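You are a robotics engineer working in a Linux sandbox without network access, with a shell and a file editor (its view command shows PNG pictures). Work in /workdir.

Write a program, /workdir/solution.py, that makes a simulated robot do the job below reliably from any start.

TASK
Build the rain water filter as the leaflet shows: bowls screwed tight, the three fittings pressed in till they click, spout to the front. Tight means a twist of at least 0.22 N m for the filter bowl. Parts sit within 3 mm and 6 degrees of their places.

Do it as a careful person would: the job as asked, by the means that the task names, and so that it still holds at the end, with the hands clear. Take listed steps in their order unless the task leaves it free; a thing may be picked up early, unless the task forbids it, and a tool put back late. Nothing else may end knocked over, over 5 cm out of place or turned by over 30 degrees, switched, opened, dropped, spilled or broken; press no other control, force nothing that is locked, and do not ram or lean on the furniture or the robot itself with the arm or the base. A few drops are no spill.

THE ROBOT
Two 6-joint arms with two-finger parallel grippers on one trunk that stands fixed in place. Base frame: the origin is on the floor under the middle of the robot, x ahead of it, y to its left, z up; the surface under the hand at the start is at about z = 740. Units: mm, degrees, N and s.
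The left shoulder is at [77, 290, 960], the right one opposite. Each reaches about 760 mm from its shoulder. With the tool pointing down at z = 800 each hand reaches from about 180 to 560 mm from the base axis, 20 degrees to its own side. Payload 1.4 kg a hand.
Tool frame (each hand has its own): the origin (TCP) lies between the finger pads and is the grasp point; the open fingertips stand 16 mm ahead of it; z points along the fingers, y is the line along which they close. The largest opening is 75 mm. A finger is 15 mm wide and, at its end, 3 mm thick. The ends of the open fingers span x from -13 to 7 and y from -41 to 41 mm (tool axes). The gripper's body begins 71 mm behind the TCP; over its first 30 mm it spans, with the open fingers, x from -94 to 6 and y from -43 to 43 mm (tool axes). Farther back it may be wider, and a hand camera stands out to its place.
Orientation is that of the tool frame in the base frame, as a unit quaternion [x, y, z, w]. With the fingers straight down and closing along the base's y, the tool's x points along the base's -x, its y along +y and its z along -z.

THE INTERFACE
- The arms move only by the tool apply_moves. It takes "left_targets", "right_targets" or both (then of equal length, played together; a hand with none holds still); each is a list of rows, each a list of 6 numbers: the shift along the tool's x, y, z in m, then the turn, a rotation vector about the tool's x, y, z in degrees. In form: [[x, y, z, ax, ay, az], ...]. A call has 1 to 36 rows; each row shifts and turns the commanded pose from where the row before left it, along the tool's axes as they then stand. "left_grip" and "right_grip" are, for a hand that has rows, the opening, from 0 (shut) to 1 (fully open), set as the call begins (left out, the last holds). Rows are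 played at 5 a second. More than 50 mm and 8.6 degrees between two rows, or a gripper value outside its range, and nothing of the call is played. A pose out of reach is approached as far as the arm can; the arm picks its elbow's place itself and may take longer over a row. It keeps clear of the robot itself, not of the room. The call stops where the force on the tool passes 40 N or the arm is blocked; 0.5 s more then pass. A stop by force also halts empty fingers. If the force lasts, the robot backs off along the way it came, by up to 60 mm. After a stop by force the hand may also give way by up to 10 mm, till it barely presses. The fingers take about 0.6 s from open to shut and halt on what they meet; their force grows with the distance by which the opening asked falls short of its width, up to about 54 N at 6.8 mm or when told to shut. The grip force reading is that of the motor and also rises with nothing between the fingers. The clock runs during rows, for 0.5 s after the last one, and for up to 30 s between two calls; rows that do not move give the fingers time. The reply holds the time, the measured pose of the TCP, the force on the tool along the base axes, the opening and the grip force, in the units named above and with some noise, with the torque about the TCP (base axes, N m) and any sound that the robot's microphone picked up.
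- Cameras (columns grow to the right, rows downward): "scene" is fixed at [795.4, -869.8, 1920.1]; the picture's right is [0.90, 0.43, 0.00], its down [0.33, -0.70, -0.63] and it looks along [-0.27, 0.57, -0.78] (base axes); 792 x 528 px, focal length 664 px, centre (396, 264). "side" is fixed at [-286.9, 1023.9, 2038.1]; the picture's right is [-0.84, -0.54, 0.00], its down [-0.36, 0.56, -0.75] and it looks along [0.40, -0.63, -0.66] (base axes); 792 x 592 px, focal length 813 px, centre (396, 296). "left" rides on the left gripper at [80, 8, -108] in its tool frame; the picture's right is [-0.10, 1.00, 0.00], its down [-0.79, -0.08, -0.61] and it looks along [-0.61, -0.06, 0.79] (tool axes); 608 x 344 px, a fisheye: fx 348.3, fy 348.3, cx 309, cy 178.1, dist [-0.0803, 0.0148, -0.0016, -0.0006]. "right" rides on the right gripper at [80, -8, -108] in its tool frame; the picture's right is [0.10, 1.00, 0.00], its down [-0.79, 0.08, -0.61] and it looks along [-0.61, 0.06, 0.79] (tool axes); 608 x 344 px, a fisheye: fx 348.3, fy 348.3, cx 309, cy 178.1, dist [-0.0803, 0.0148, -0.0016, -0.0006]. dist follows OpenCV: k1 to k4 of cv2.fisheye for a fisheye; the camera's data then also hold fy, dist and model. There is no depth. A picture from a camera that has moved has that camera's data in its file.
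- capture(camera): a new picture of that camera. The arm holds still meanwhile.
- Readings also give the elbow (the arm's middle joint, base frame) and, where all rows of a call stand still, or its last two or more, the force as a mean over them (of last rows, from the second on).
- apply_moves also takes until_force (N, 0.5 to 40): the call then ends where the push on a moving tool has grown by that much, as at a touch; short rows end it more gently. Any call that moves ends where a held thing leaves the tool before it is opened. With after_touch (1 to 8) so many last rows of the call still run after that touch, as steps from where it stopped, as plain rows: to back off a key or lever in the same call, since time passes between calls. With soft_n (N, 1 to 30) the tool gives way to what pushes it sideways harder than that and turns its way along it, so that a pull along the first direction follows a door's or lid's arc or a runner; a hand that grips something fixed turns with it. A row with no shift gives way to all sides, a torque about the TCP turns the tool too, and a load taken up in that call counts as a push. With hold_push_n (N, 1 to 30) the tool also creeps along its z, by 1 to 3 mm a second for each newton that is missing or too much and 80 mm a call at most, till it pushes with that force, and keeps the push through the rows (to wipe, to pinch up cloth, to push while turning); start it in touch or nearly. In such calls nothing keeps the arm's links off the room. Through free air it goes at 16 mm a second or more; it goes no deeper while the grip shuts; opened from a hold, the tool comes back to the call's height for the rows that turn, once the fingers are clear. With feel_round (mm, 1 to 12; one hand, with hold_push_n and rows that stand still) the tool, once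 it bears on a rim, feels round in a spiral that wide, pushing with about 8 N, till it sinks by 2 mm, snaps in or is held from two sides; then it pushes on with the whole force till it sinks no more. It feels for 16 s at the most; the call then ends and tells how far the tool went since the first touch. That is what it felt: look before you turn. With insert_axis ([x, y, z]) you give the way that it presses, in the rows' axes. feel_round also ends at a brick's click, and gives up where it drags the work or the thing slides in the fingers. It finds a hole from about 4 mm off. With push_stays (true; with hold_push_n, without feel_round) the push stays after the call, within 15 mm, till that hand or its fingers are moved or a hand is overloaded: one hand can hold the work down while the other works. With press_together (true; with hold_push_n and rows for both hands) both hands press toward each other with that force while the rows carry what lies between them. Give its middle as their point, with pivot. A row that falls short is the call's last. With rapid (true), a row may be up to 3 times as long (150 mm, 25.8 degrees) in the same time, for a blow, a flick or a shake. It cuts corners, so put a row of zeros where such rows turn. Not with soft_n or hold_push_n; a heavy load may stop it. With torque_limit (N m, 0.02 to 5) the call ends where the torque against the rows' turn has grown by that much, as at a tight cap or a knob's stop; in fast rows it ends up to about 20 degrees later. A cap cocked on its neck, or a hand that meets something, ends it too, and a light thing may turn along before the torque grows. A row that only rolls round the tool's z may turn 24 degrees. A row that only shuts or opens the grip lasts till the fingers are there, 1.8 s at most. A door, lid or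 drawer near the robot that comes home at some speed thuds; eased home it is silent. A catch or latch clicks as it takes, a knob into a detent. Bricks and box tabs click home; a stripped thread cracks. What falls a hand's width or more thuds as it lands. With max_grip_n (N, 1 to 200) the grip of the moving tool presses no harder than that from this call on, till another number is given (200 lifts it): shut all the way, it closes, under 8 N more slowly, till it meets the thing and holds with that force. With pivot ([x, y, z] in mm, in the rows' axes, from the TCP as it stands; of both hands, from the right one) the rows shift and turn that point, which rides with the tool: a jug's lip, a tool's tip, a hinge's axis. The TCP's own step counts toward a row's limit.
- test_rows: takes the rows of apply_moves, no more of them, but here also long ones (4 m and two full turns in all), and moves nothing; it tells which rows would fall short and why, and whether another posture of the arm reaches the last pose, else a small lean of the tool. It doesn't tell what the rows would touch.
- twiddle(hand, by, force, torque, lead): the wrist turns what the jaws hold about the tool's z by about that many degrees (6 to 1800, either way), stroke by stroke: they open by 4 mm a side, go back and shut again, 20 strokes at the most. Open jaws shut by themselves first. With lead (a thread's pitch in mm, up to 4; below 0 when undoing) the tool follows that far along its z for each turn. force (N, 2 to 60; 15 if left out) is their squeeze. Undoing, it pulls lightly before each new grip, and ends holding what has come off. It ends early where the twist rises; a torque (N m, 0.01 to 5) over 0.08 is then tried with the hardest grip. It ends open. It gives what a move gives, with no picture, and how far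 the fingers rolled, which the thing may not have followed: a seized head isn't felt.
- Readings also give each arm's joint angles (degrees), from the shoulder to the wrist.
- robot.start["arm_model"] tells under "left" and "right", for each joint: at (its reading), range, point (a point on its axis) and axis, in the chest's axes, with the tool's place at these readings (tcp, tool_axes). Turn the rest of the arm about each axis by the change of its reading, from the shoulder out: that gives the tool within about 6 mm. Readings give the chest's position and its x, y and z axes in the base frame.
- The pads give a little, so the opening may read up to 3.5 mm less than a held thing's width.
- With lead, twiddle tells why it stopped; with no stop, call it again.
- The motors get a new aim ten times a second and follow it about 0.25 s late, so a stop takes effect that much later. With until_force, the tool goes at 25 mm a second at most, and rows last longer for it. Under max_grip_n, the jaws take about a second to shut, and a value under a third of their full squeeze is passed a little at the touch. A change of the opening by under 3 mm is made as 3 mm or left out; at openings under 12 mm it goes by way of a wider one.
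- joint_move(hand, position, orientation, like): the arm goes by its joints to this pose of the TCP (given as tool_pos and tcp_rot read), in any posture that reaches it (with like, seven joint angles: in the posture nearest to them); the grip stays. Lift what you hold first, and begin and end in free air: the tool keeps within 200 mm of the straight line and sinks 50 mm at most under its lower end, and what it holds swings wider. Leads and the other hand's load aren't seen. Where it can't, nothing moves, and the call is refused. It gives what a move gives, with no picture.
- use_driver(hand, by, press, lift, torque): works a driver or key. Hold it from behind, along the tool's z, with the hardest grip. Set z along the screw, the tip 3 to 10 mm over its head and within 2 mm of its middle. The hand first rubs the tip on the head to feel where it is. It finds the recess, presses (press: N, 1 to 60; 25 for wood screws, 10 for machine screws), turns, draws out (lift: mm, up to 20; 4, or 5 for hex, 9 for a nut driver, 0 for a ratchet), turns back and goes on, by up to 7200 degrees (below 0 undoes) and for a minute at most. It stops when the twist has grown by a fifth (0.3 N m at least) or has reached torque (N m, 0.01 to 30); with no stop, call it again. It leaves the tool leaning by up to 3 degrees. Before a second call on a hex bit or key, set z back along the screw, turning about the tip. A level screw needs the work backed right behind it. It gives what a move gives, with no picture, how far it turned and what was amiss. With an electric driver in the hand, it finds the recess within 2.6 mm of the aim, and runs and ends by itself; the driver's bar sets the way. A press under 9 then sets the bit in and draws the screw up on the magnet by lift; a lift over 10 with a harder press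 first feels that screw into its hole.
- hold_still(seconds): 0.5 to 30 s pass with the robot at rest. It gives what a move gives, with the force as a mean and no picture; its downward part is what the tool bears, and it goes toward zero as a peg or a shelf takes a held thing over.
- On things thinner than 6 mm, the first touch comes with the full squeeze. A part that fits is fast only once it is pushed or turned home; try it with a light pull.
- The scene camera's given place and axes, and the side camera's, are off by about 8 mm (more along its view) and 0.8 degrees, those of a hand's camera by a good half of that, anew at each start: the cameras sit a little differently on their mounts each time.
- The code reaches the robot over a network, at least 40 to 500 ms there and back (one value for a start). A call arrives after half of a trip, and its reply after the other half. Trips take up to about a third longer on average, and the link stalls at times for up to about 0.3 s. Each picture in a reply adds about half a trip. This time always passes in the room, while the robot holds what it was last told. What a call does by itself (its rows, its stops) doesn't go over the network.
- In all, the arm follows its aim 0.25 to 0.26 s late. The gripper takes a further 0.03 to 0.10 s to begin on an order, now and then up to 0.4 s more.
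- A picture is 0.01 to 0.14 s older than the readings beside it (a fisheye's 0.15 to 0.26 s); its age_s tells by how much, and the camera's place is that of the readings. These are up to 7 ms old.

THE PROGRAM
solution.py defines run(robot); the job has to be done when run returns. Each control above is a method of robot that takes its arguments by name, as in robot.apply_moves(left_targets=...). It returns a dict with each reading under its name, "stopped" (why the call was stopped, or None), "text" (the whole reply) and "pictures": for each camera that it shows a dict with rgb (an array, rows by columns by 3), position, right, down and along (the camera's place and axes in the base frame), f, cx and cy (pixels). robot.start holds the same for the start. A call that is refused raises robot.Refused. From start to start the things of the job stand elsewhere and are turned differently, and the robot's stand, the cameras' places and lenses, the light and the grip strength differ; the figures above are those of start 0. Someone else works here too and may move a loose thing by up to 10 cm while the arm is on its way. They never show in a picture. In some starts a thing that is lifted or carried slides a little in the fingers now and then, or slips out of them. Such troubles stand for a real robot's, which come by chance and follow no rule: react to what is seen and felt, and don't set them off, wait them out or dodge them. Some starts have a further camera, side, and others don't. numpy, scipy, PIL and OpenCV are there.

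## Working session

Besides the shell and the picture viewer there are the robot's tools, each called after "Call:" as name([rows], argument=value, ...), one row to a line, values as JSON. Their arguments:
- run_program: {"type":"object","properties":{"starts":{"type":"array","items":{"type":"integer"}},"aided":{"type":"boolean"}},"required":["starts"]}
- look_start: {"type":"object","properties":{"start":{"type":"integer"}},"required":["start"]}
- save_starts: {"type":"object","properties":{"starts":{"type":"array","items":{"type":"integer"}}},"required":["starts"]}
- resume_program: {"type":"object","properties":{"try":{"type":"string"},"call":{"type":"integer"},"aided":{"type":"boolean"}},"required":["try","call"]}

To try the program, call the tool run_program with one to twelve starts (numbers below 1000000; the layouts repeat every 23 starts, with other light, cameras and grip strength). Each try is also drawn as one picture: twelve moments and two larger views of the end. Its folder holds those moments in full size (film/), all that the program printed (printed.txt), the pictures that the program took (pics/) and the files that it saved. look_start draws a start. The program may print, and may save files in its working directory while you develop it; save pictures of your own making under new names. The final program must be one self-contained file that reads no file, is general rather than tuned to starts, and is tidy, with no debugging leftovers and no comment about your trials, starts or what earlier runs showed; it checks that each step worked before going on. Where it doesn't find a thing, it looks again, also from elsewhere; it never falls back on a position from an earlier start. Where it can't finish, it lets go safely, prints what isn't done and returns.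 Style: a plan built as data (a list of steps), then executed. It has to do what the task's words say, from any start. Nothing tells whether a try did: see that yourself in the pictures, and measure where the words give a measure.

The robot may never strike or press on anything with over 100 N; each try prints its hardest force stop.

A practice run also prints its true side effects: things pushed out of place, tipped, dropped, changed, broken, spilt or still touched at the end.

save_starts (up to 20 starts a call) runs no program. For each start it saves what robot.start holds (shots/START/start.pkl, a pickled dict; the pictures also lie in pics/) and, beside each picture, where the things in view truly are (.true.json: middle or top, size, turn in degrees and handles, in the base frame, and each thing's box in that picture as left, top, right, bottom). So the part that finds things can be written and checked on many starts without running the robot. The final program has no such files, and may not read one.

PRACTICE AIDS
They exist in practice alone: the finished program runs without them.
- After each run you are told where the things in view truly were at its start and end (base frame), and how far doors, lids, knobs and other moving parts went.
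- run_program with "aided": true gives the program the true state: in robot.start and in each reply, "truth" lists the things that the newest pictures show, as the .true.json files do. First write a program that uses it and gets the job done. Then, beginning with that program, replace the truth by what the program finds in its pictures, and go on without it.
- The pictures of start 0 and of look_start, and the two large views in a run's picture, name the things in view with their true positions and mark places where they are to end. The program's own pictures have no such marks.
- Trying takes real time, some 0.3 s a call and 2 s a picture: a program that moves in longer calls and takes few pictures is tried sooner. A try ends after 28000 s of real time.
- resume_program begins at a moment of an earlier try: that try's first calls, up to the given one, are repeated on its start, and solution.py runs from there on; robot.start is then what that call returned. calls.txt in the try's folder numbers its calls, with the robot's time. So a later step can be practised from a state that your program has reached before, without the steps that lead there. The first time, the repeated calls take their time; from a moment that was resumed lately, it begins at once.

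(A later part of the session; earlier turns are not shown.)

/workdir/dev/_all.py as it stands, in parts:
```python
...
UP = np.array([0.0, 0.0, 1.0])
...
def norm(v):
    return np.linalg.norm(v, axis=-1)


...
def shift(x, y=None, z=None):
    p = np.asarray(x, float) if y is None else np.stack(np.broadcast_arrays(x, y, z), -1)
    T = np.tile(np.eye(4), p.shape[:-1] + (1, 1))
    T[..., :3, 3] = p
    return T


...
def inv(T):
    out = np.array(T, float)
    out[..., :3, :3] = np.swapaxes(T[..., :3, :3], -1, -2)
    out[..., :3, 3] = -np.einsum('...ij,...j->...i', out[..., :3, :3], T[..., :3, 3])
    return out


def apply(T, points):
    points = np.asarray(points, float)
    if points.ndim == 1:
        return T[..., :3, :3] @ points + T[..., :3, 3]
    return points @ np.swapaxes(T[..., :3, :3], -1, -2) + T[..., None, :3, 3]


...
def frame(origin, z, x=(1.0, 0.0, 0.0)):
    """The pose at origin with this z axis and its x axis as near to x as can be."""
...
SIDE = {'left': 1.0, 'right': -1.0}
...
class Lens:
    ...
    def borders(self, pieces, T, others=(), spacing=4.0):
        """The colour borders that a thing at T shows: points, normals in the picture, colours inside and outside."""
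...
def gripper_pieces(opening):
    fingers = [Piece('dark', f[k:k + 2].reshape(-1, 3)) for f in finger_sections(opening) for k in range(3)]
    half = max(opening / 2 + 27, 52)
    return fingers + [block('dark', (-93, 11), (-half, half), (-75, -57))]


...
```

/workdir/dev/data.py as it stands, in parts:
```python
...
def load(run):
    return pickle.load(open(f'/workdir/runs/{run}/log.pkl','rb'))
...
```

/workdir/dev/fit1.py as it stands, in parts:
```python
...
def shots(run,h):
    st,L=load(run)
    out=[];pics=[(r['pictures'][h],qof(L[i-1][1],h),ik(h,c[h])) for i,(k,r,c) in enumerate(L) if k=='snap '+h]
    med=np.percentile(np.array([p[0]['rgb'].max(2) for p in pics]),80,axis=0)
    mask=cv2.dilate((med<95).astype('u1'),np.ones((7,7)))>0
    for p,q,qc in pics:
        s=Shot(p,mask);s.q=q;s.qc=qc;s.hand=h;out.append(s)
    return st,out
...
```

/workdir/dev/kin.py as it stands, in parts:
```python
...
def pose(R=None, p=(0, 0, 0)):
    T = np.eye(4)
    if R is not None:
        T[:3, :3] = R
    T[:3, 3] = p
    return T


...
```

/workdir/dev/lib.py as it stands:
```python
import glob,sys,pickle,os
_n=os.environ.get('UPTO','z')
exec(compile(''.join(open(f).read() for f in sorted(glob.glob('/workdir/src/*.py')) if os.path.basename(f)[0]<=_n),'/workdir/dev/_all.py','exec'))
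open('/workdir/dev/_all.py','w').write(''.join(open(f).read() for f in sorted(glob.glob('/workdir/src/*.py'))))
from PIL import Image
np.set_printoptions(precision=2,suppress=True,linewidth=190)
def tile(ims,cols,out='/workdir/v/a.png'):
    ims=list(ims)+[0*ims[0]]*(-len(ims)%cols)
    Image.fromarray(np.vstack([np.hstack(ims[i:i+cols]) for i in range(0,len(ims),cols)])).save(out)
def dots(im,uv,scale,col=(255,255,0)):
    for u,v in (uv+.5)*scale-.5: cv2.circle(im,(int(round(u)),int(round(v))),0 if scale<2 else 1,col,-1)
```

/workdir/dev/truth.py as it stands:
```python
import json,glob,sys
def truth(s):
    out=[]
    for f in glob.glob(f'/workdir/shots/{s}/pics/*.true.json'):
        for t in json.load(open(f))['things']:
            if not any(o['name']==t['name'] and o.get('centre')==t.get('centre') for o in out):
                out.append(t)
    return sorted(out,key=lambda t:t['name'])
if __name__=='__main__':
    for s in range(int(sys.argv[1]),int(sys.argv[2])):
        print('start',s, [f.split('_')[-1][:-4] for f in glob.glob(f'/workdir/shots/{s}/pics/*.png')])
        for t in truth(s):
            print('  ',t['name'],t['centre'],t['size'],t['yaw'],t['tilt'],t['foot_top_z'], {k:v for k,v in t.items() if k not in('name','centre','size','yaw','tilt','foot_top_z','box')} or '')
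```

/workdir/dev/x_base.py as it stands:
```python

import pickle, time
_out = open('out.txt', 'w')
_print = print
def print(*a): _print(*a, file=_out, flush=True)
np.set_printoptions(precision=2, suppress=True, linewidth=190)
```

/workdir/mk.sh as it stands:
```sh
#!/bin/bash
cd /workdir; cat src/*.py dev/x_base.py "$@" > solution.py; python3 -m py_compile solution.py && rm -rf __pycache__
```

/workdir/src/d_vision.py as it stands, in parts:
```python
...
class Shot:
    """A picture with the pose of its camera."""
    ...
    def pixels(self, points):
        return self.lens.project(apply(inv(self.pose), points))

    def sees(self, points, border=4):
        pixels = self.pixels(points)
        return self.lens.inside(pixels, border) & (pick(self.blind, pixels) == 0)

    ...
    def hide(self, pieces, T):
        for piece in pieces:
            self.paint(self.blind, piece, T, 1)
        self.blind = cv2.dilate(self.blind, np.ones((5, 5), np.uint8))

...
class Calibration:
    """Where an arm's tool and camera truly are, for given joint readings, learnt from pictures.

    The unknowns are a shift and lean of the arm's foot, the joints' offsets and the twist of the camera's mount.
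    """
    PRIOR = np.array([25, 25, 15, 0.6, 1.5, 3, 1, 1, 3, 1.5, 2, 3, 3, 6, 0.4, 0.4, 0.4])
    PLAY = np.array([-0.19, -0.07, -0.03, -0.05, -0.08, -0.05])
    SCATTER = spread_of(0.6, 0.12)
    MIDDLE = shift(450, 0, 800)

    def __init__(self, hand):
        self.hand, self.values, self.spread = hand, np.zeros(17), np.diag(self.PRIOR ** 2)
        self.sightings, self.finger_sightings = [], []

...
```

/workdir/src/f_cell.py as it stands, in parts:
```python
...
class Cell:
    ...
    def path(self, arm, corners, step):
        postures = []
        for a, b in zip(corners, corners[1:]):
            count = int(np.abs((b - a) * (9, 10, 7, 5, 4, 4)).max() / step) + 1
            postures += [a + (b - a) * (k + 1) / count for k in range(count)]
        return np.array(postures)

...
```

Call:
run_program(starts=[0,6,10], aided=true)

```text
start 0: the program ran to its end; ended at 171 s after 68 calls; force stops 0; side effects: none; picture: runs/010_start0/film.png
truly, at the start (base frame, mm): rubber seal middle [299.0, 64.0, 759.0], turned -92.0 degrees; pleated cartridge middle [530.0, 156.0, 781.0], turned 78.0 degrees; rubber seal middle [296.0, -26.0, 759.0], turned -92.0 degrees; carbon cartridge middle [361.0, 315.0, 781.0], turned 136.0 degrees; rubber seal middle [294.0, -116.0, 759.0], turned -92.0 degrees; resin cartridge middle [436.0, 246.0, 781.0], turned 62.0 degrees; filter bowl middle [601.0, -443.0, 789.0], turned -98.0 degrees; filter bowl middle [482.0, -536.0, 789.0], turned -75.0 degrees; filter bowl middle [404.0, -423.0, 768.0], turned 73.0 degrees; hose tail middle [416.0, -16.0, 750.0], turned -96.0 degrees; pressure gauge middle [592.0, -252.0, 760.0], turned 150.0 degrees; outlet spout middle [302.0, -389.0, 775.0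], turned -9.0 degrees; seal rest middle [296.0, -26.0, 748.0], turned -92.0 degrees; fittings holder middle [282.0, -307.0, 751.0], turned -69.0 degrees
truly, at the end (base frame, mm): rubber seal middle [299.0, 64.0, 759.0], turned -92.0 degrees; pleated cartridge middle [530.0, 156.0, 781.0], turned 78.0 degrees; rubber seal middle [296.0, -26.0, 759.0], turned -92.0 degrees; carbon cartridge middle [361.0, 315.0, 781.0], turned 136.0 degrees; rubber seal middle [294.0, -116.0, 759.0], turned -92.0 degrees; resin cartridge middle [436.0, 246.0, 781.0], turned 62.0 degrees; filter bowl middle [601.0, -443.0, 789.0], turned -98.0 degrees; filter bowl middle [482.0, -536.0, 789.0], turned -75.0 degrees; filter bowl middle [404.0, -423.0, 768.0], turned 73.0 degrees; hose tail middle [416.0, -16.0, 750.0], turned -96.0 degrees; pressure gauge middle [592.0, -252.0, 760.0], turned 150.0 degrees; outlet spout middle [302.0, -389.0, 775.0], turned -9.0 degrees; fittings holder middle [282.0, -307.0, 751.0], turned -69.0 degrees; seal rest middle [296.0, -26.0, 748.0], turned -92.0 degrees

start 6: the program ran to its end; ended at 169 s after 66 calls; force stops 0; side effects: none; picture: runs/010_start6/film.png
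truly, at the start (base frame, mm): rubber seal middle [354.0, 119.0, 759.0], turned -96.0 degrees; pleated cartridge middle [436.0, 133.0, 781.0], turned -56.0 degrees; rubber seal middle [346.0, 29.0, 759.0], turned -96.0 degrees; carbon cartridge middle [638.0, 327.0, 781.0], turned 20.0 degrees; rubber seal middle [337.0, -60.0, 759.0], turned -96.0 degrees; resin cartridge middle [519.0, 297.0, 781.0], turned 95.0 degrees; filter bowl middle [589.0, -384.0, 789.0], turned -106.0 degrees; filter bowl middle [539.0, -529.0, 789.0], turned -85.0 degrees; filter bowl middle [469.0, -364.0, 768.0], turned 158.0 degrees; hose tail middle [441.0, -10.0, 750.0], turned 83.0 degrees; pressure gauge middle [654.0, -303.0, 760.0], turned 154.0 degrees; outlet spout middle [343.0, -327.0, 775.0], turned -31.0 degrees; seal rest middle [346.0, 29.0, 748.0], turned -96.0 degrees; fittings holder middle [355.0, -243.0, 751.0], turned -91.0 degrees
truly, at the end (base frame, mm): rubber seal middle [354.0, 119.0, 759.0], turned -96.0 degrees; pleated cartridge middle [436.0, 133.0, 781.0], turned -56.0 degrees; rubber seal middle [346.0, 29.0, 759.0], turned -96.0 degrees; carbon cartridge middle [638.0, 327.0, 781.0], turned 20.0 degrees; rubber seal middle [337.0, -60.0, 759.0], turned -96.0 degrees; resin cartridge middle [519.0, 297.0, 781.0], turned 95.0 degrees; filter bowl middle [589.0, -384.0, 789.0], turned -106.0 degrees; filter bowl middle [539.0, -529.0, 789.0], turned -85.0 degrees; filter bowl middle [469.0, -364.0, 768.0], turned 158.0 degrees; hose tail middle [441.0, -10.0, 750.0], turned 83.0 degrees; pressure gauge middle [654.0, -303.0, 760.0], turned 154.0 degrees; outlet spout middle [343.0, -327.0, 775.0], turned -31.0 degrees; fittings holder middle [355.0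, -243.0, 751.0], turned -91.0 degrees; seal rest middle [346.0, 29.0, 748.0], turned -96.0 degrees

start 10: the program ran to its end; ended at 178 s after 66 calls; force stops 0; side effects: none; picture: runs/010_start10/film.png
truly, at the start (base frame, mm): rubber seal middle [324.0, 44.0, 759.0], turned -72.0 degrees; pleated cartridge middle [415.0, 252.0, 781.0], turned 2.0 degrees; rubber seal middle [352.0, -42.0, 759.0], turned -72.0 degrees; carbon cartridge middle [588.0, 147.0, 781.0], turned 14.0 degrees; rubber seal middle [375.0, -127.0, 759.0], turned -73.0 degrees; resin cartridge middle [498.0, 183.0, 781.0], turned 99.0 degrees; filter bowl middle [648.0, -452.0, 789.0], turned -110.0 degrees; filter bowl middle [418.0, -594.0, 768.0], turned 74.0 degrees; filter bowl middle [478.0, -488.0, 768.0], turned 1.0 degrees; hose tail middle [429.0, -231.0, 750.0], turned 11.0 degrees; pressure gauge middle [429.0, -130.0, 765.0], turned -9.0 degrees; outlet spout middle [314.0, -452.0, 748.0], turned 70.0 degrees; fittings holder middle [370.0, -360.0, 751.0], turned -90.0 degrees; seal rest middle [352.0, -42.0, 748.0], turned -72.0 degrees
truly, at the end (base frame, mm): rubber seal middle [324.0, 44.0, 759.0], turned -72.0 degrees; pleated cartridge middle [415.0, 252.0, 781.0], turned 2.0 degrees; rubber seal middle [352.0, -42.0, 759.0], turned -72.0 degrees; carbon cartridge middle [588.0, 147.0, 781.0], turned 14.0 degrees; rubber seal middle [375.0, -127.0, 759.0], turned -73.0 degrees; resin cartridge middle [498.0, 183.0, 781.0], turned 99.0 degrees; filter bowl middle [648.0, -452.0, 789.0], turned -110.0 degrees; filter bowl middle [418.0, -594.0, 768.0], turned 74.0 degrees; filter bowl middle [478.0, -488.0, 768.0], turned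 1.0 degrees; hose tail middle [429.0, -231.0, 750.0], turned 11.0 degrees; pressure gauge middle [429.0, -130.0, 765.0], turned -9.0 degrees; outlet spout middle [314.0, -452.0, 748.0], turned 70.0 degrees; fittings holder middle [370.0, -360.0, 751.0], turned -90.0 degrees; seal rest middle [352.0, -42.0, 748.0], turned -72.0 degrees
```

```bash
cd /workdir; cat runs/010_start6/out.txt
```

```text
look left True [ 0.01  0.09  0.04  0.02 -0.01  0.01]
look left True [-0.43  0.34 -0.18 -0.02  0.2  -0.07]
look left True [-0.35 -0.18  0.3  -0.03  0.09 -0.1 ]
look left True [-0.42 -0.76 -0.28 -0.07 -0.03  0.1 ]
look left True [-0.46  0.07 -0.22 -0.09  0.11 -0.  ]
look left True [-0.61 -0.66 -0.35 -0.02  0.09 -0.05]
look left True [ 0.67  0.36  0.93  0.01  0.23 -0.03]
look left True [-0.06  0.05 -0.26 -0.06  0.01 -0.1 ]
look left True [-0.17  0.16  0.1   0.09  0.1  -0.01]
look left True [-1.   -0.32  0.25  0.    0.01  0.02]
look left False None
[-0.12 -9.61  2.62  0.24 -1.11 -0.29  0.44  0.22  2.16 -0.26 -0.2   1.91 -5.04 -2.5  -0.13  0.29 -0.34] [1.4  0.84 2.42 0.15 0.19 0.15 0.31 0.36 0.36 0.12 0.22 0.47 0.25 0.22 0.09 0.15 0.1 ] [333  76 177]
look right True [-0.15 -0.01 -0.06 -0.01  0.03  0.01]
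look right True [-0.31  0.1  -0.21  0.03  0.11 -0.05]
look right True [-1.04 -0.44 -0.38  0.04  0.1   0.1 ]
look right True [-0.55  0.41 -0.18  0.22  0.1  -0.14]
look right True [-0.09  0.32 -0.15 -0.2   0.01  0.04]
look right True [-0.09  0.48  0.32  0.02  0.04 -0.02]
look right False None
look right False None
look right True [-0.48 -0.02  0.02  0.03  0.08 -0.03]
look right True [-1.08 -0.04 -0.55  0.07 -0.13 -0.01]
look right False None
[ -4.12  -7.17   8.58  -0.28  -1.86   0.08   0.79   0.8    0.5    0.24  -4.87   5.48   1.81 -10.04  -0.55  -0.01   0.12] [1.13 1.07 2.89 0.16 0.24 0.19 0.36 0.41 0.46 0.16 0.24 0.54 0.27 0.23 0.09 0.17 0.11] [583   3]
look left True [ 0.35 -0.17  0.14  0.   -0.04  0.04]
look left True [ 0.07  0.46  0.66  0.03  0.09 -0.15]
look right True [ 0.58 -0.38 -0.35 -0.15 -0.05 -0.02]
look right True [ 0.45  0.45 -0.02  0.09  0.03 -0.06]
look right True [-0.19  0.86  1.06  0.02  0.06 -0.05]
look right True [-1.34 -0.89 -0.11 -0.11 -0.2   0.19]
look right True [-0.34  0.06 -0.13  0.08  0.03 -0.01]
look right True [0.24 0.04 0.13 0.06 0.14 0.03]
look right False None
[-0.06 -9.61  2.25  0.25 -1.09 -0.27  0.45  0.1   2.28 -0.24 -0.19  1.91 -5.06 -2.53 -0.14  0.29 -0.34]
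[ -3.96  -7.42   9.83  -0.15  -1.87   0.14   1.05   0.63   0.56   0.25  -4.92   5.65   1.69 -10.16  -0.61  -0.09   0.14]
```

```bash
cd /workdir; sed -i 's/PRIOR = np.array(\[25, 25, 15, 0.6, 1.5, 3, 1, 1, 3, 1.5, 2, /PRIOR = np.array([25, 25, 15, 0.6, 1.5, 3, 1, 1, 3, 2, 3, /' src/d_vision.py; cat >> dev/lib.py <<'E'
import json
def true_manifold(M): return shift(490+50*round((M[0,3]-490)/50),10+50*round((M[1,3]-10)/50),740)
def load_shots(run):
    """shots with poses in the true base frame"""
    M,truth,S=pickle.load(open(f'/workdir/runs/{run}/shots.pkl','rb'));Mt=true_manifold(M);out=[];tints={h:[] for h in SIDE}
    for d in S:
        s=Shot(d['pic'],Mt@inv(M)@d['pose'],tints[d['hand']]);s.hide(gripper_pieces(d['opening']),inv(d['mount']));s.rgb=d['pic']['rgb'];s.truth=d['truth'];s.sighted=d['sighted'];s.hand=d['hand'];out.append(s)
    return Mt,truth,out
def crop(s,p,half_mm,size=300,things=(),gamma=1):
    """upright virtual pinhole crop about a point"""
    eye=s.pose[:3,3];V=frame(eye,p-eye,np.cross(p-eye,UP));k=half_mm/norm(p-eye)
    a=(np.arange(size)+.5-size/2)/(size/2)*k;u,v=np.meshgrid(a,a)
    im=cv2.remap(s.rgb,*[np.ascontiguousarray(x,'f4') for x in np.moveaxis(s.pixels(apply(V,np.dstack([u,v,1+0*u]))),-1,0)],cv2.INTER_CUBIC)
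    if gamma!=1: im=(255*(im/255.)**gamma).astype('u1')
    for pieces,T in things:
        P=s.lens.borders(pieces,inv(s.pose)@T,spacing=1.5)[0] if isinstance(pieces,list) else pieces
        X=apply(inv(V)@T,P)
        for x,y in X[:,:2]/X[:,2:]/k*size/2+size/2-.5: cv2.circle(im,(int(round(x)),int(round(y))),0,(255,0,255),-1)
    return im
def nearest(S,p,n=2):
    ok=[s for s in S if s.sees(p+np.array([[0,0,0],[14,0,0],[-14,0,0],[0,14,0],[0,-14,0]]),12).all()]
    return sorted(ok,key=lambda s:norm(s.pose[:3,3]-p))[:n]
E
cd dev; cat > t4.py <<'E'
from lib import *
ims=[]
D=[load_shots(r) for r in('010_start0','010_start6','010_start10')]
for name,half in(('hose tail',36),('pressure gauge',36),('outlet spout',50),('filter bowl',70)):
    for M,truth,S in D:
        t=sorted([t for t in truth if t['name']==name],key=lambda t:-t['tilt'])[0];p=np.array(t['centre'])
        ims+=[crop(s,p,half) for s in nearest(S,p)]
tile(ims,6)
E
python3 t4.py
```

```text
(no output)
```

View /workdir/v/a.png

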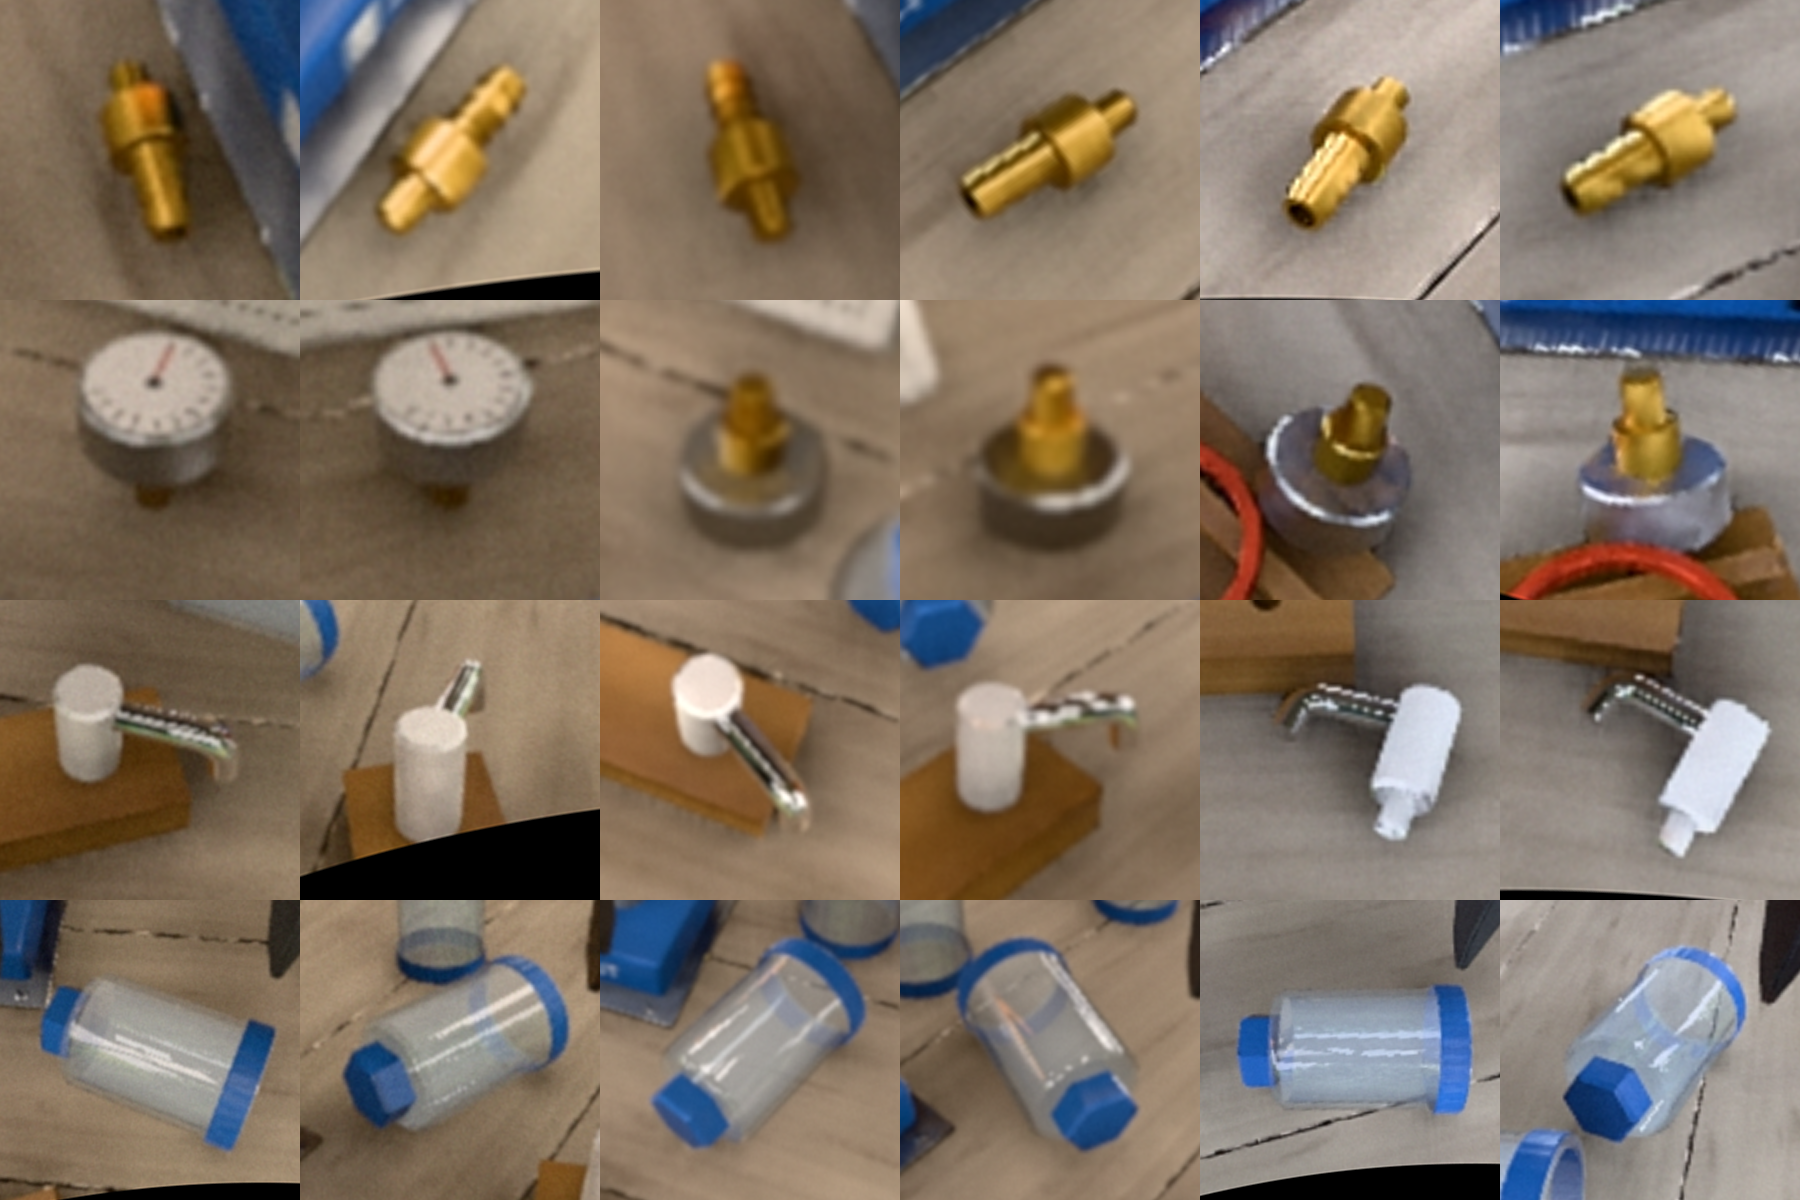

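```bash
cd /workdir; ./mk.sh dev/e6.py; python3 - <<'E'
import sys;sys.path.insert(0,'dev')
from truth import truth
import pickle,numpy as np
for s in range(23):
    T=truth(s);o=[]
    for t in T:
        if t['name'] in('filter bowl','outlet spout','pressure gauge','hose tail') and (t['tilt']>0 and t['name']!='hose tail' or t['name']=='hose tail' and t['tilt']!=90):o.append(t['name'].split()[1]+str(t['tilt']))
    print(s,o,end=' | ')
print()
for s in range(40):
    st=pickle.load(open(f'shots/{s}/start.pkl','rb'));print(s,[int(np.median(st['pictures'][h]['rgb'][:150,:,1])) for h in('left','right')],end=' ')
E
```

```text
0 ['bowl91', 'spout4'] | 1 ['bowl91', 'bowl91', 'bowl91', 'spout4'] | 2 ['spout90'] | 3 ['bowl91', 'bowl91', 'spout90'] | 4 ['bowl91', 'spout4'] | 5 ['bowl91', 'bowl91', 'spout90'] | 6 ['bowl91', 'spout4', 'gauge180'] | 7 ['bowl91', 'bowl91', 'spout90'] | 8 ['bowl91', 'spout90'] | 9 ['bowl91', 'bowl91', 'spout90'] | 10 ['bowl91', 'bowl91', 'spout90', 'gauge155'] | 11 ['spout9'] | 12 ['bowl91', 'bowl91', 'spout90'] | 13 ['spout4'] | 14 ['spout4'] | 15 ['spout90'] | 16 ['spout90'] | 17 ['bowl91', 'spout90', 'gauge180'] | 18 ['bowl91', 'spout90'] | 19 ['bowl91', 'bowl91', 'spout90'] | 20 ['bowl91', 'spout90'] | 21 ['bowl91'] | 22 ['bowl91', 'spout4', 'gauge180'] | 
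0 [146, 123] 1 [137, 149] 2 [118, 111] 3 [142, 125] 4 [118, 124] 5 [137, 121] 6 [135, 135] 7 [89, 118] 8 [181, 170] 9 [122, 137] 10 [163, 136] 11 [113, 114] 12 [119, 128] 13 [129, 142] 14 [137, 156] 15 [143, 144] 16 [113, 236] 17 [146, 143] 18 [131, 121] 19 [120, 128] 20 [91, 83] 21 [100, 107] 22 [109, 122] 23 [149, 144] 24 [121, 147] 25 [119, 106] 26 [159, 133] 27 [180, 149] 28 [138, 142] 29 [126, 129] 30 [135, 138] 31 [119, 133] 32 [141, 124] 33 [127, 120] 34 [136, 129] 35 [123, 115] 36 [116, 135] 37 [135, 145] 38 [116, 152] 39 [128, 134] 
```

Call:
run_program(starts=[7,8,16,20,22,11], aided=true)

```text
start 7: the program ran to its end; ended at 183 s after 74 calls; force stops 0; side effects: none; picture: runs/011_start7/film.png
truly, at the start (base frame, mm): rubber seal middle [268.0, 176.0, 759.0], turned -83.0 degrees; pleated cartridge middle [455.0, 228.0, 781.0], turned -114.0 degrees; rubber seal middle [280.0, 87.0, 759.0], turned -83.0 degrees; carbon cartridge middle [585.0, 170.0, 781.0], turned 162.0 degrees; rubber seal middle [291.0, -2.0, 759.0], turned -83.0 degrees; resin cartridge middle [564.0, 9.0, 781.0], turned 42.0 degrees; filter bowl middle [530.0, -380.0, 789.0], turned -90.0 degrees; filter bowl middle [493.0, -494.0, 768.0], turned 143.0 degrees; filter bowl middle [446.0, -376.0, 768.0], turned 72.0 degrees; hose tail middle [588.0, -404.0, 750.0], turned -126.0 degrees; pressure gauge middle [371.0, -507.0, 760.0], turned -54.0 degrees; outlet spout middle [377.0, -307.0, 748.0], turned 82.0 degrees; seal rest middle [280.0, 87.0, 748.0], turned -83.0 degrees; fittings holder middle [320.0, -260.0, 751.0], turned -90.0 degrees; leaflet middle [748.0, -122.0, 873.0], turned -86.0 degrees
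truly, at the end (base frame, mm): rubber seal middle [268.0, 176.0, 759.0], turned -83.0 degrees; pleated cartridge middle [455.0, 228.0, 781.0], turned -114.0 degrees; rubber seal middle [280.0, 87.0, 759.0], turned -83.0 degrees; carbon cartridge middle [585.0, 170.0, 781.0], turned 162.0 degrees; rubber seal middle [291.0, -2.0, 759.0], turned -83.0 degrees; resin cartridge middle [564.0, 9.0, 781.0], turned 42.0 degrees; filter bowl middle [530.0, -380.0, 789.0], turned -90.0 degrees; filter bowl middle [493.0, -494.0, 768.0], turned 143.0 degrees; filter bowl middle [446.0, -376.0, 768.0], turned 72.0 degrees; hose tail middle [588.0, -404.0, 750.0], turned -126.0 degrees; pressure gauge middle [371.0, -507.0, 760.0], turned -54.0 degrees; outlet spout middle [377.0, -307.0, 748.0], turned 82.0 degrees; fittings holder middle [320.0, -260.0, 751.0], turned -90.0 degrees; seal rest middle [280.0, 87.0, 748.0], turned -83.0 degrees

start 8: the program ran to its end; ended at 188 s after 68 calls; force stops 0; side effects: none; picture: runs/011_start8/film.png
truly, at the start (base frame, mm): rubber seal middle [320.0, 222.0, 759.0], turned -82.0 degrees; pleated cartridge middle [427.0, 255.0, 781.0], turned 169.0 degrees; rubber seal middle [333.0, 133.0, 759.0], turned -82.0 degrees; carbon cartridge middle [496.0, 363.0, 781.0], turned 34.0 degrees; rubber seal middle [347.0, 44.0, 759.0], turned -82.0 degrees; resin cartridge middle [555.0, 263.0, 781.0], turned 17.0 degrees; filter bowl middle [600.0, -338.0, 789.0], turned -80.0 degrees; filter bowl middle [637.0, -439.0, 768.0], turned 168.0 degrees; filter bowl middle [465.0, -327.0, 789.0], turned -79.0 degrees; hose tail middle [427.0, 83.0, 750.0], turned 24.0 degrees; pressure gauge middle [607.0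, -233.0, 760.0], turned -47.0 degrees; outlet spout middle [393.0, -408.0, 748.0], turned 163.0 degrees; fittings holder middle [370.0, -210.0, 751.0], turned -90.0 degrees; seal rest middle [333.0, 133.0, 748.0], turned -82.0 degrees
truly, at the end (base frame, mm): rubber seal middle [320.0, 222.0, 759.0], turned -82.0 degrees; pleated cartridge middle [427.0, 255.0, 781.0], turned 169.0 degrees; rubber seal middle [333.0, 133.0, 759.0], turned -82.0 degrees; carbon cartridge middle [496.0, 363.0, 781.0], turned 34.0 degrees; rubber seal middle [347.0, 44.0, 759.0], turned -82.0 degrees; resin cartridge middle [555.0, 263.0, 781.0], turned 17.0 degrees; filter bowl middle [600.0, -338.0, 789.0], turned -80.0 degrees; filter bowl middle [637.0, -439.0, 768.0], turned 168.0 degrees; filter bowl middle [465.0, -327.0, 789.0], turned -79.0 degrees; hose tail middle [427.0, 83.0, 750.0], turned 24.0 degrees; pressure gauge middle [607.0, -233.0, 760.0], turned -47.0 degrees; outlet spout middle [393.0, -408.0, 748.0], turned 163.0 degrees; fittings holder middle [370.0, -210.0, 751.0], turned -90.0 degrees; seal rest middle [333.0, 133.0, 748.0], turned -82.0 degrees

start 16: the program ran to its end; ended at 177 s after 60 calls; force stops 0; side effects: none; picture: runs/011_start16/film.png
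truly, at the start (base frame, mm): rubber seal middle [375.0, 349.0, 759.0], turned -94.0 degrees; pleated cartridge middle [613.0, 250.0, 781.0], turned 0.0 degrees; rubber seal middle [369.0, 259.0, 759.0], turned -94.0 degrees; carbon cartridge middle [565.0, 307.0, 781.0], turned -161.0 degrees; rubber seal middle [363.0, 169.0, 759.0], turned -94.0 degrees; resin cartridge middle [544.0, 397.0, 781.0], turned -172.0 degrees; filter bowl middle [523.0, -262.0, 789.0], turned -90.0 degrees; filter bowl middle [473.0, -419.0, 789.0], turned -112.0 degrees; filter bowl middle [386.0, -326.0, 789.0], turned -70.0 degrees; hose tail middle [417.0, -177.0, 750.0], turned -115.0 degrees; pressure gauge middle [598.0, -110.0, 760.0], turned 22.0 degrees; outlet spout middle [294.0, -229.0, 748.0], turned -105.0 degrees; seal rest middle [369.0, 259.0, 748.0], turned -94.0 degrees; fittings holder middle [337.0, -137.0, 751.0], turned -79.0 degrees
truly, at the end (base frame, mm): rubber seal middle [375.0, 349.0, 759.0], turned -94.0 degrees; pleated cartridge middle [613.0, 250.0, 781.0], turned 0.0 degrees; rubber seal middle [369.0, 259.0, 759.0], turned -94.0 degrees; carbon cartridge middle [565.0, 307.0, 781.0], turned -161.0 degrees; rubber seal middle [363.0, 169.0, 759.0], turned -94.0 degrees; resin cartridge middle [544.0, 397.0, 781.0], turned -172.0 degrees; filter bowl middle [523.0, -262.0, 789.0], turned -90.0 degrees; filter bowl middle [473.0, -419.0, 789.0], turned -112.0 degrees; filter bowl middle [386.0, -326.0, 789.0], turned -70.0 degrees; hose tail middle [417.0, -177.0, 750.0], turned -115.0 degrees; pressure gauge middle [598.0, -110.0, 760.0], turned 22.0 degrees; outlet spout middle [294.0, -229.0, 748.0], turned -105.0 degrees; fittings holder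 middle [337.0, -137.0, 751.0], turned -79.0 degrees; leaflet middle [762.0, 12.0, 873.0], turned -93.0 degrees; seal rest middle [369.0, 259.0, 748.0], turned -94.0 degrees

start 20: the program ran to its end; ended at 176 s after 64 calls; force stops 0; side effects: none; picture: runs/011_start20/film.png
truly, at the start (base frame, mm): rubber seal middle [283.0, 223.0, 759.0], turned -95.0 degrees; pleated cartridge middle [391.0, 273.0, 781.0], turned -79.0 degrees; rubber seal middle [275.0, 133.0, 759.0], turned -95.0 degrees; carbon cartridge middle [386.0, 339.0, 781.0], turned -142.0 degrees; rubber seal middle [267.0, 43.0, 759.0], turned -95.0 degrees; resin cartridge middle [368.0, 462.0, 781.0], turned -100.0 degrees; filter bowl middle [584.0, -276.0, 768.0], turned -88.0 degrees; filter bowl middle [602.0, -405.0, 789.0], turned -54.0 degrees; filter bowl middle [496.0, -340.0, 789.0], turned -73.0 degrees; hose tail middle [380.0, 222.0, 750.0], turned 69.0 degrees; pressure gauge middle [254.0, -364.0, 760.0], turned -156.0 degrees; outlet spout middle [267.0, -244.0, 748.0], turned -71.0 degrees; fittings holder middle [320.0, -160.0, 751.0], turned -90.0 degrees; seal rest middle [275.0, 133.0, 748.0], turned -95.0 degrees; leaflet middle [694.0, 21.0, 873.0], turned -84.0 degrees
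truly, at the end (base frame, mm): rubber seal middle [283.0, 223.0, 759.0], turned -95.0 degrees; pleated cartridge middle [391.0, 273.0, 781.0], turned -79.0 degrees; rubber seal middle [275.0, 133.0, 759.0], turned -95.0 degrees; carbon cartridge middle [386.0, 339.0, 781.0], turned -142.0 degrees; rubber seal middle [267.0, 43.0, 759.0], turned -95.0 degrees; resin cartridge middle [368.0, 462.0, 781.0], turned -100.0 degrees; filter bowl middle [584.0, -276.0, 768.0], turned -88.0 degrees; filter bowl middle [602.0, -405.0, 789.0], turned -54.0 degrees; filter bowl middle [496.0, -340.0, 789.0], turned -73.0 degrees; hose tail middle [380.0, 222.0, 750.0], turned 69.0 degrees; pressure gauge middle [254.0, -364.0, 760.0], turned -156.0 degrees; outlet spout middle [267.0, -244.0, 748.0], turned -71.0 degrees; fittings holder middle [320.0, -160.0, 751.0], turned -90.0 degrees; seal rest middle [275.0, 133.0, 748.0], turned -95.0 degrees

start 22: the program ran to its end; ended at 195 s after 68 calls; force stops 0; side effects: none; picture: runs/011_start22/film.png
truly, at the start (base frame, mm): rubber seal middle [368.0, 245.0, 759.0], turned -79.0 degrees; pleated cartridge middle [492.0, 21.0, 781.0], turned -26.0 degrees; rubber seal middle [385.0, 157.0, 759.0], turned -79.0 degrees; carbon cartridge middle [494.0, 261.0, 781.0], turned 33.0 degrees; rubber seal middle [401.0, 68.0, 759.0], turned -79.0 degrees; resin cartridge middle [618.0, 313.0, 781.0], turned 173.0 degrees; filter bowl middle [636.0, -270.0, 789.0], turned -97.0 degrees; filter bowl middle [544.0, -421.0, 789.0], turned -72.0 degrees; filter bowl middle [502.0, -298.0, 768.0], turned -174.0 degrees; hose tail middle [473.0, -55.0, 750.0], turned -111.0 degrees; pressure gauge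 middle [481.0, 102.0, 760.0], turned 124.0 degrees; outlet spout middle [354.0, -236.0, 775.0], turned -33.0 degrees; seal rest middle [385.0, 157.0, 748.0], turned -79.0 degrees; fittings holder middle [369.0, -153.0, 751.0], turned -93.0 degrees
truly, at the end (base frame, mm): rubber seal middle [368.0, 245.0, 759.0], turned -79.0 degrees; pleated cartridge middle [492.0, 21.0, 781.0], turned -26.0 degrees; rubber seal middle [385.0, 157.0, 759.0], turned -79.0 degrees; carbon cartridge middle [494.0, 261.0, 781.0], turned 33.0 degrees; rubber seal middle [401.0, 68.0, 759.0], turned -79.0 degrees; resin cartridge middle [618.0, 313.0, 781.0], turned 173.0 degrees; filter bowl middle [636.0, -270.0, 789.0], turned -97.0 degrees; filter bowl middle [544.0, -421.0, 789.0], turned -72.0 degrees; filter bowl middle [502.0, -298.0, 768.0], turned -174.0 degrees; hose tail middle [473.0, -55.0, 750.0], turned -111.0 degrees; pressure gauge middle [481.0, 102.0, 760.0], turned 124.0 degrees; outlet spout middle [354.0, -236.0, 775.0], turned -33.0 degrees; fittings holder middle [369.0, -153.0, 751.0], turned -93.0 degrees; seal rest middle [385.0, 157.0, 748.0], turned -79.0 degrees

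start 11: the program ran to its end; ended at 172 s after 60 calls; force stops 0; side effects: none; picture: runs/011_start11/film.png
truly, at the start (base frame, mm): rubber seal middle [367.0, 146.0, 759.0], turned -92.0 degrees; pleated cartridge middle [676.0, -75.0, 781.0], turned 164.0 degrees; rubber seal middle [363.0, 56.0, 759.0], turned -92.0 degrees; carbon cartridge middle [532.0, 248.0, 781.0], turned -25.0 degrees; rubber seal middle [360.0, -34.0, 759.0], turned -92.0 degrees; resin cartridge middle [664.0, 205.0, 781.0], turned 124.0 degrees; filter bowl middle [689.0, -369.0, 789.0], turned -93.0 degrees; filter bowl middle [487.0, -499.0, 789.0], turned -67.0 degrees; filter bowl middle [464.0, -349.0, 789.0], turned -69.0 degrees; hose tail middle [393.0, -146.0, 750.0], turned -103.0 degrees; pressure gauge middle [478.0, -121.0, 760.0], turned -107.0 degrees; outlet spout middle [356.0, -307.0, 764.0], turned 59.0 degrees; fittings holder middle [365.0, -231.0, 751.0], turned -80.0 degrees; seal rest middle [363.0, 56.0, 748.0], turned -92.0 degrees
truly, at the end (base frame, mm): rubber seal middle [367.0, 146.0, 759.0], turned -92.0 degrees; pleated cartridge middle [676.0, -75.0, 781.0], turned 164.0 degrees; rubber seal middle [363.0, 56.0, 759.0], turned -92.0 degrees; carbon cartridge middle [532.0, 248.0, 781.0], turned -25.0 degrees; rubber seal middle [360.0, -34.0, 759.0], turned -92.0 degrees; resin cartridge middle [664.0, 205.0, 781.0], turned 124.0 degrees; filter bowl middle [689.0, -369.0, 789.0], turned -93.0 degrees; filter bowl middle [487.0, -499.0, 789.0], turned -67.0 degrees; filter bowl middle [464.0, -349.0, 789.0], turned -69.0 degrees; hose tail middle [393.0, -146.0, 750.0], turned -103.0 degrees; pressure gauge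 middle [478.0, -121.0, 760.0], turned -107.0 degrees; outlet spout middle [356.0, -307.0, 764.0], turned 59.0 degrees; fittings holder middle [365.0, -231.0, 751.0], turned -80.0 degrees; seal rest middle [363.0, 56.0, 748.0], turned -92.0 degrees
```

```bash
cd /workdir; grep -c False runs/011*/out.txt; cd dev; cat > t5.py <<'E'
from lib import *
import glob
D=[load_shots(os.path.basename(r)) for r in sorted(glob.glob('/workdir/runs/01[01]_*'))]
ims=[]
for M,truth,S in D:
    for s in (S[1],S[8]): ims.append(cv2.resize(np.clip(s.raw*120,0,255).astype('u1')[::-1,::-1],None,fx=.75,fy=.75))
tile(ims[4:],4)
E
python3 t5.py
```

```text
runs/011_start11/out.txt:2
runs/011_start16/out.txt:5
runs/011_start20/out.txt:5
runs/011_start22/out.txt:2
runs/011_start7/out.txt:8
runs/011_start8/out.txt:3
```

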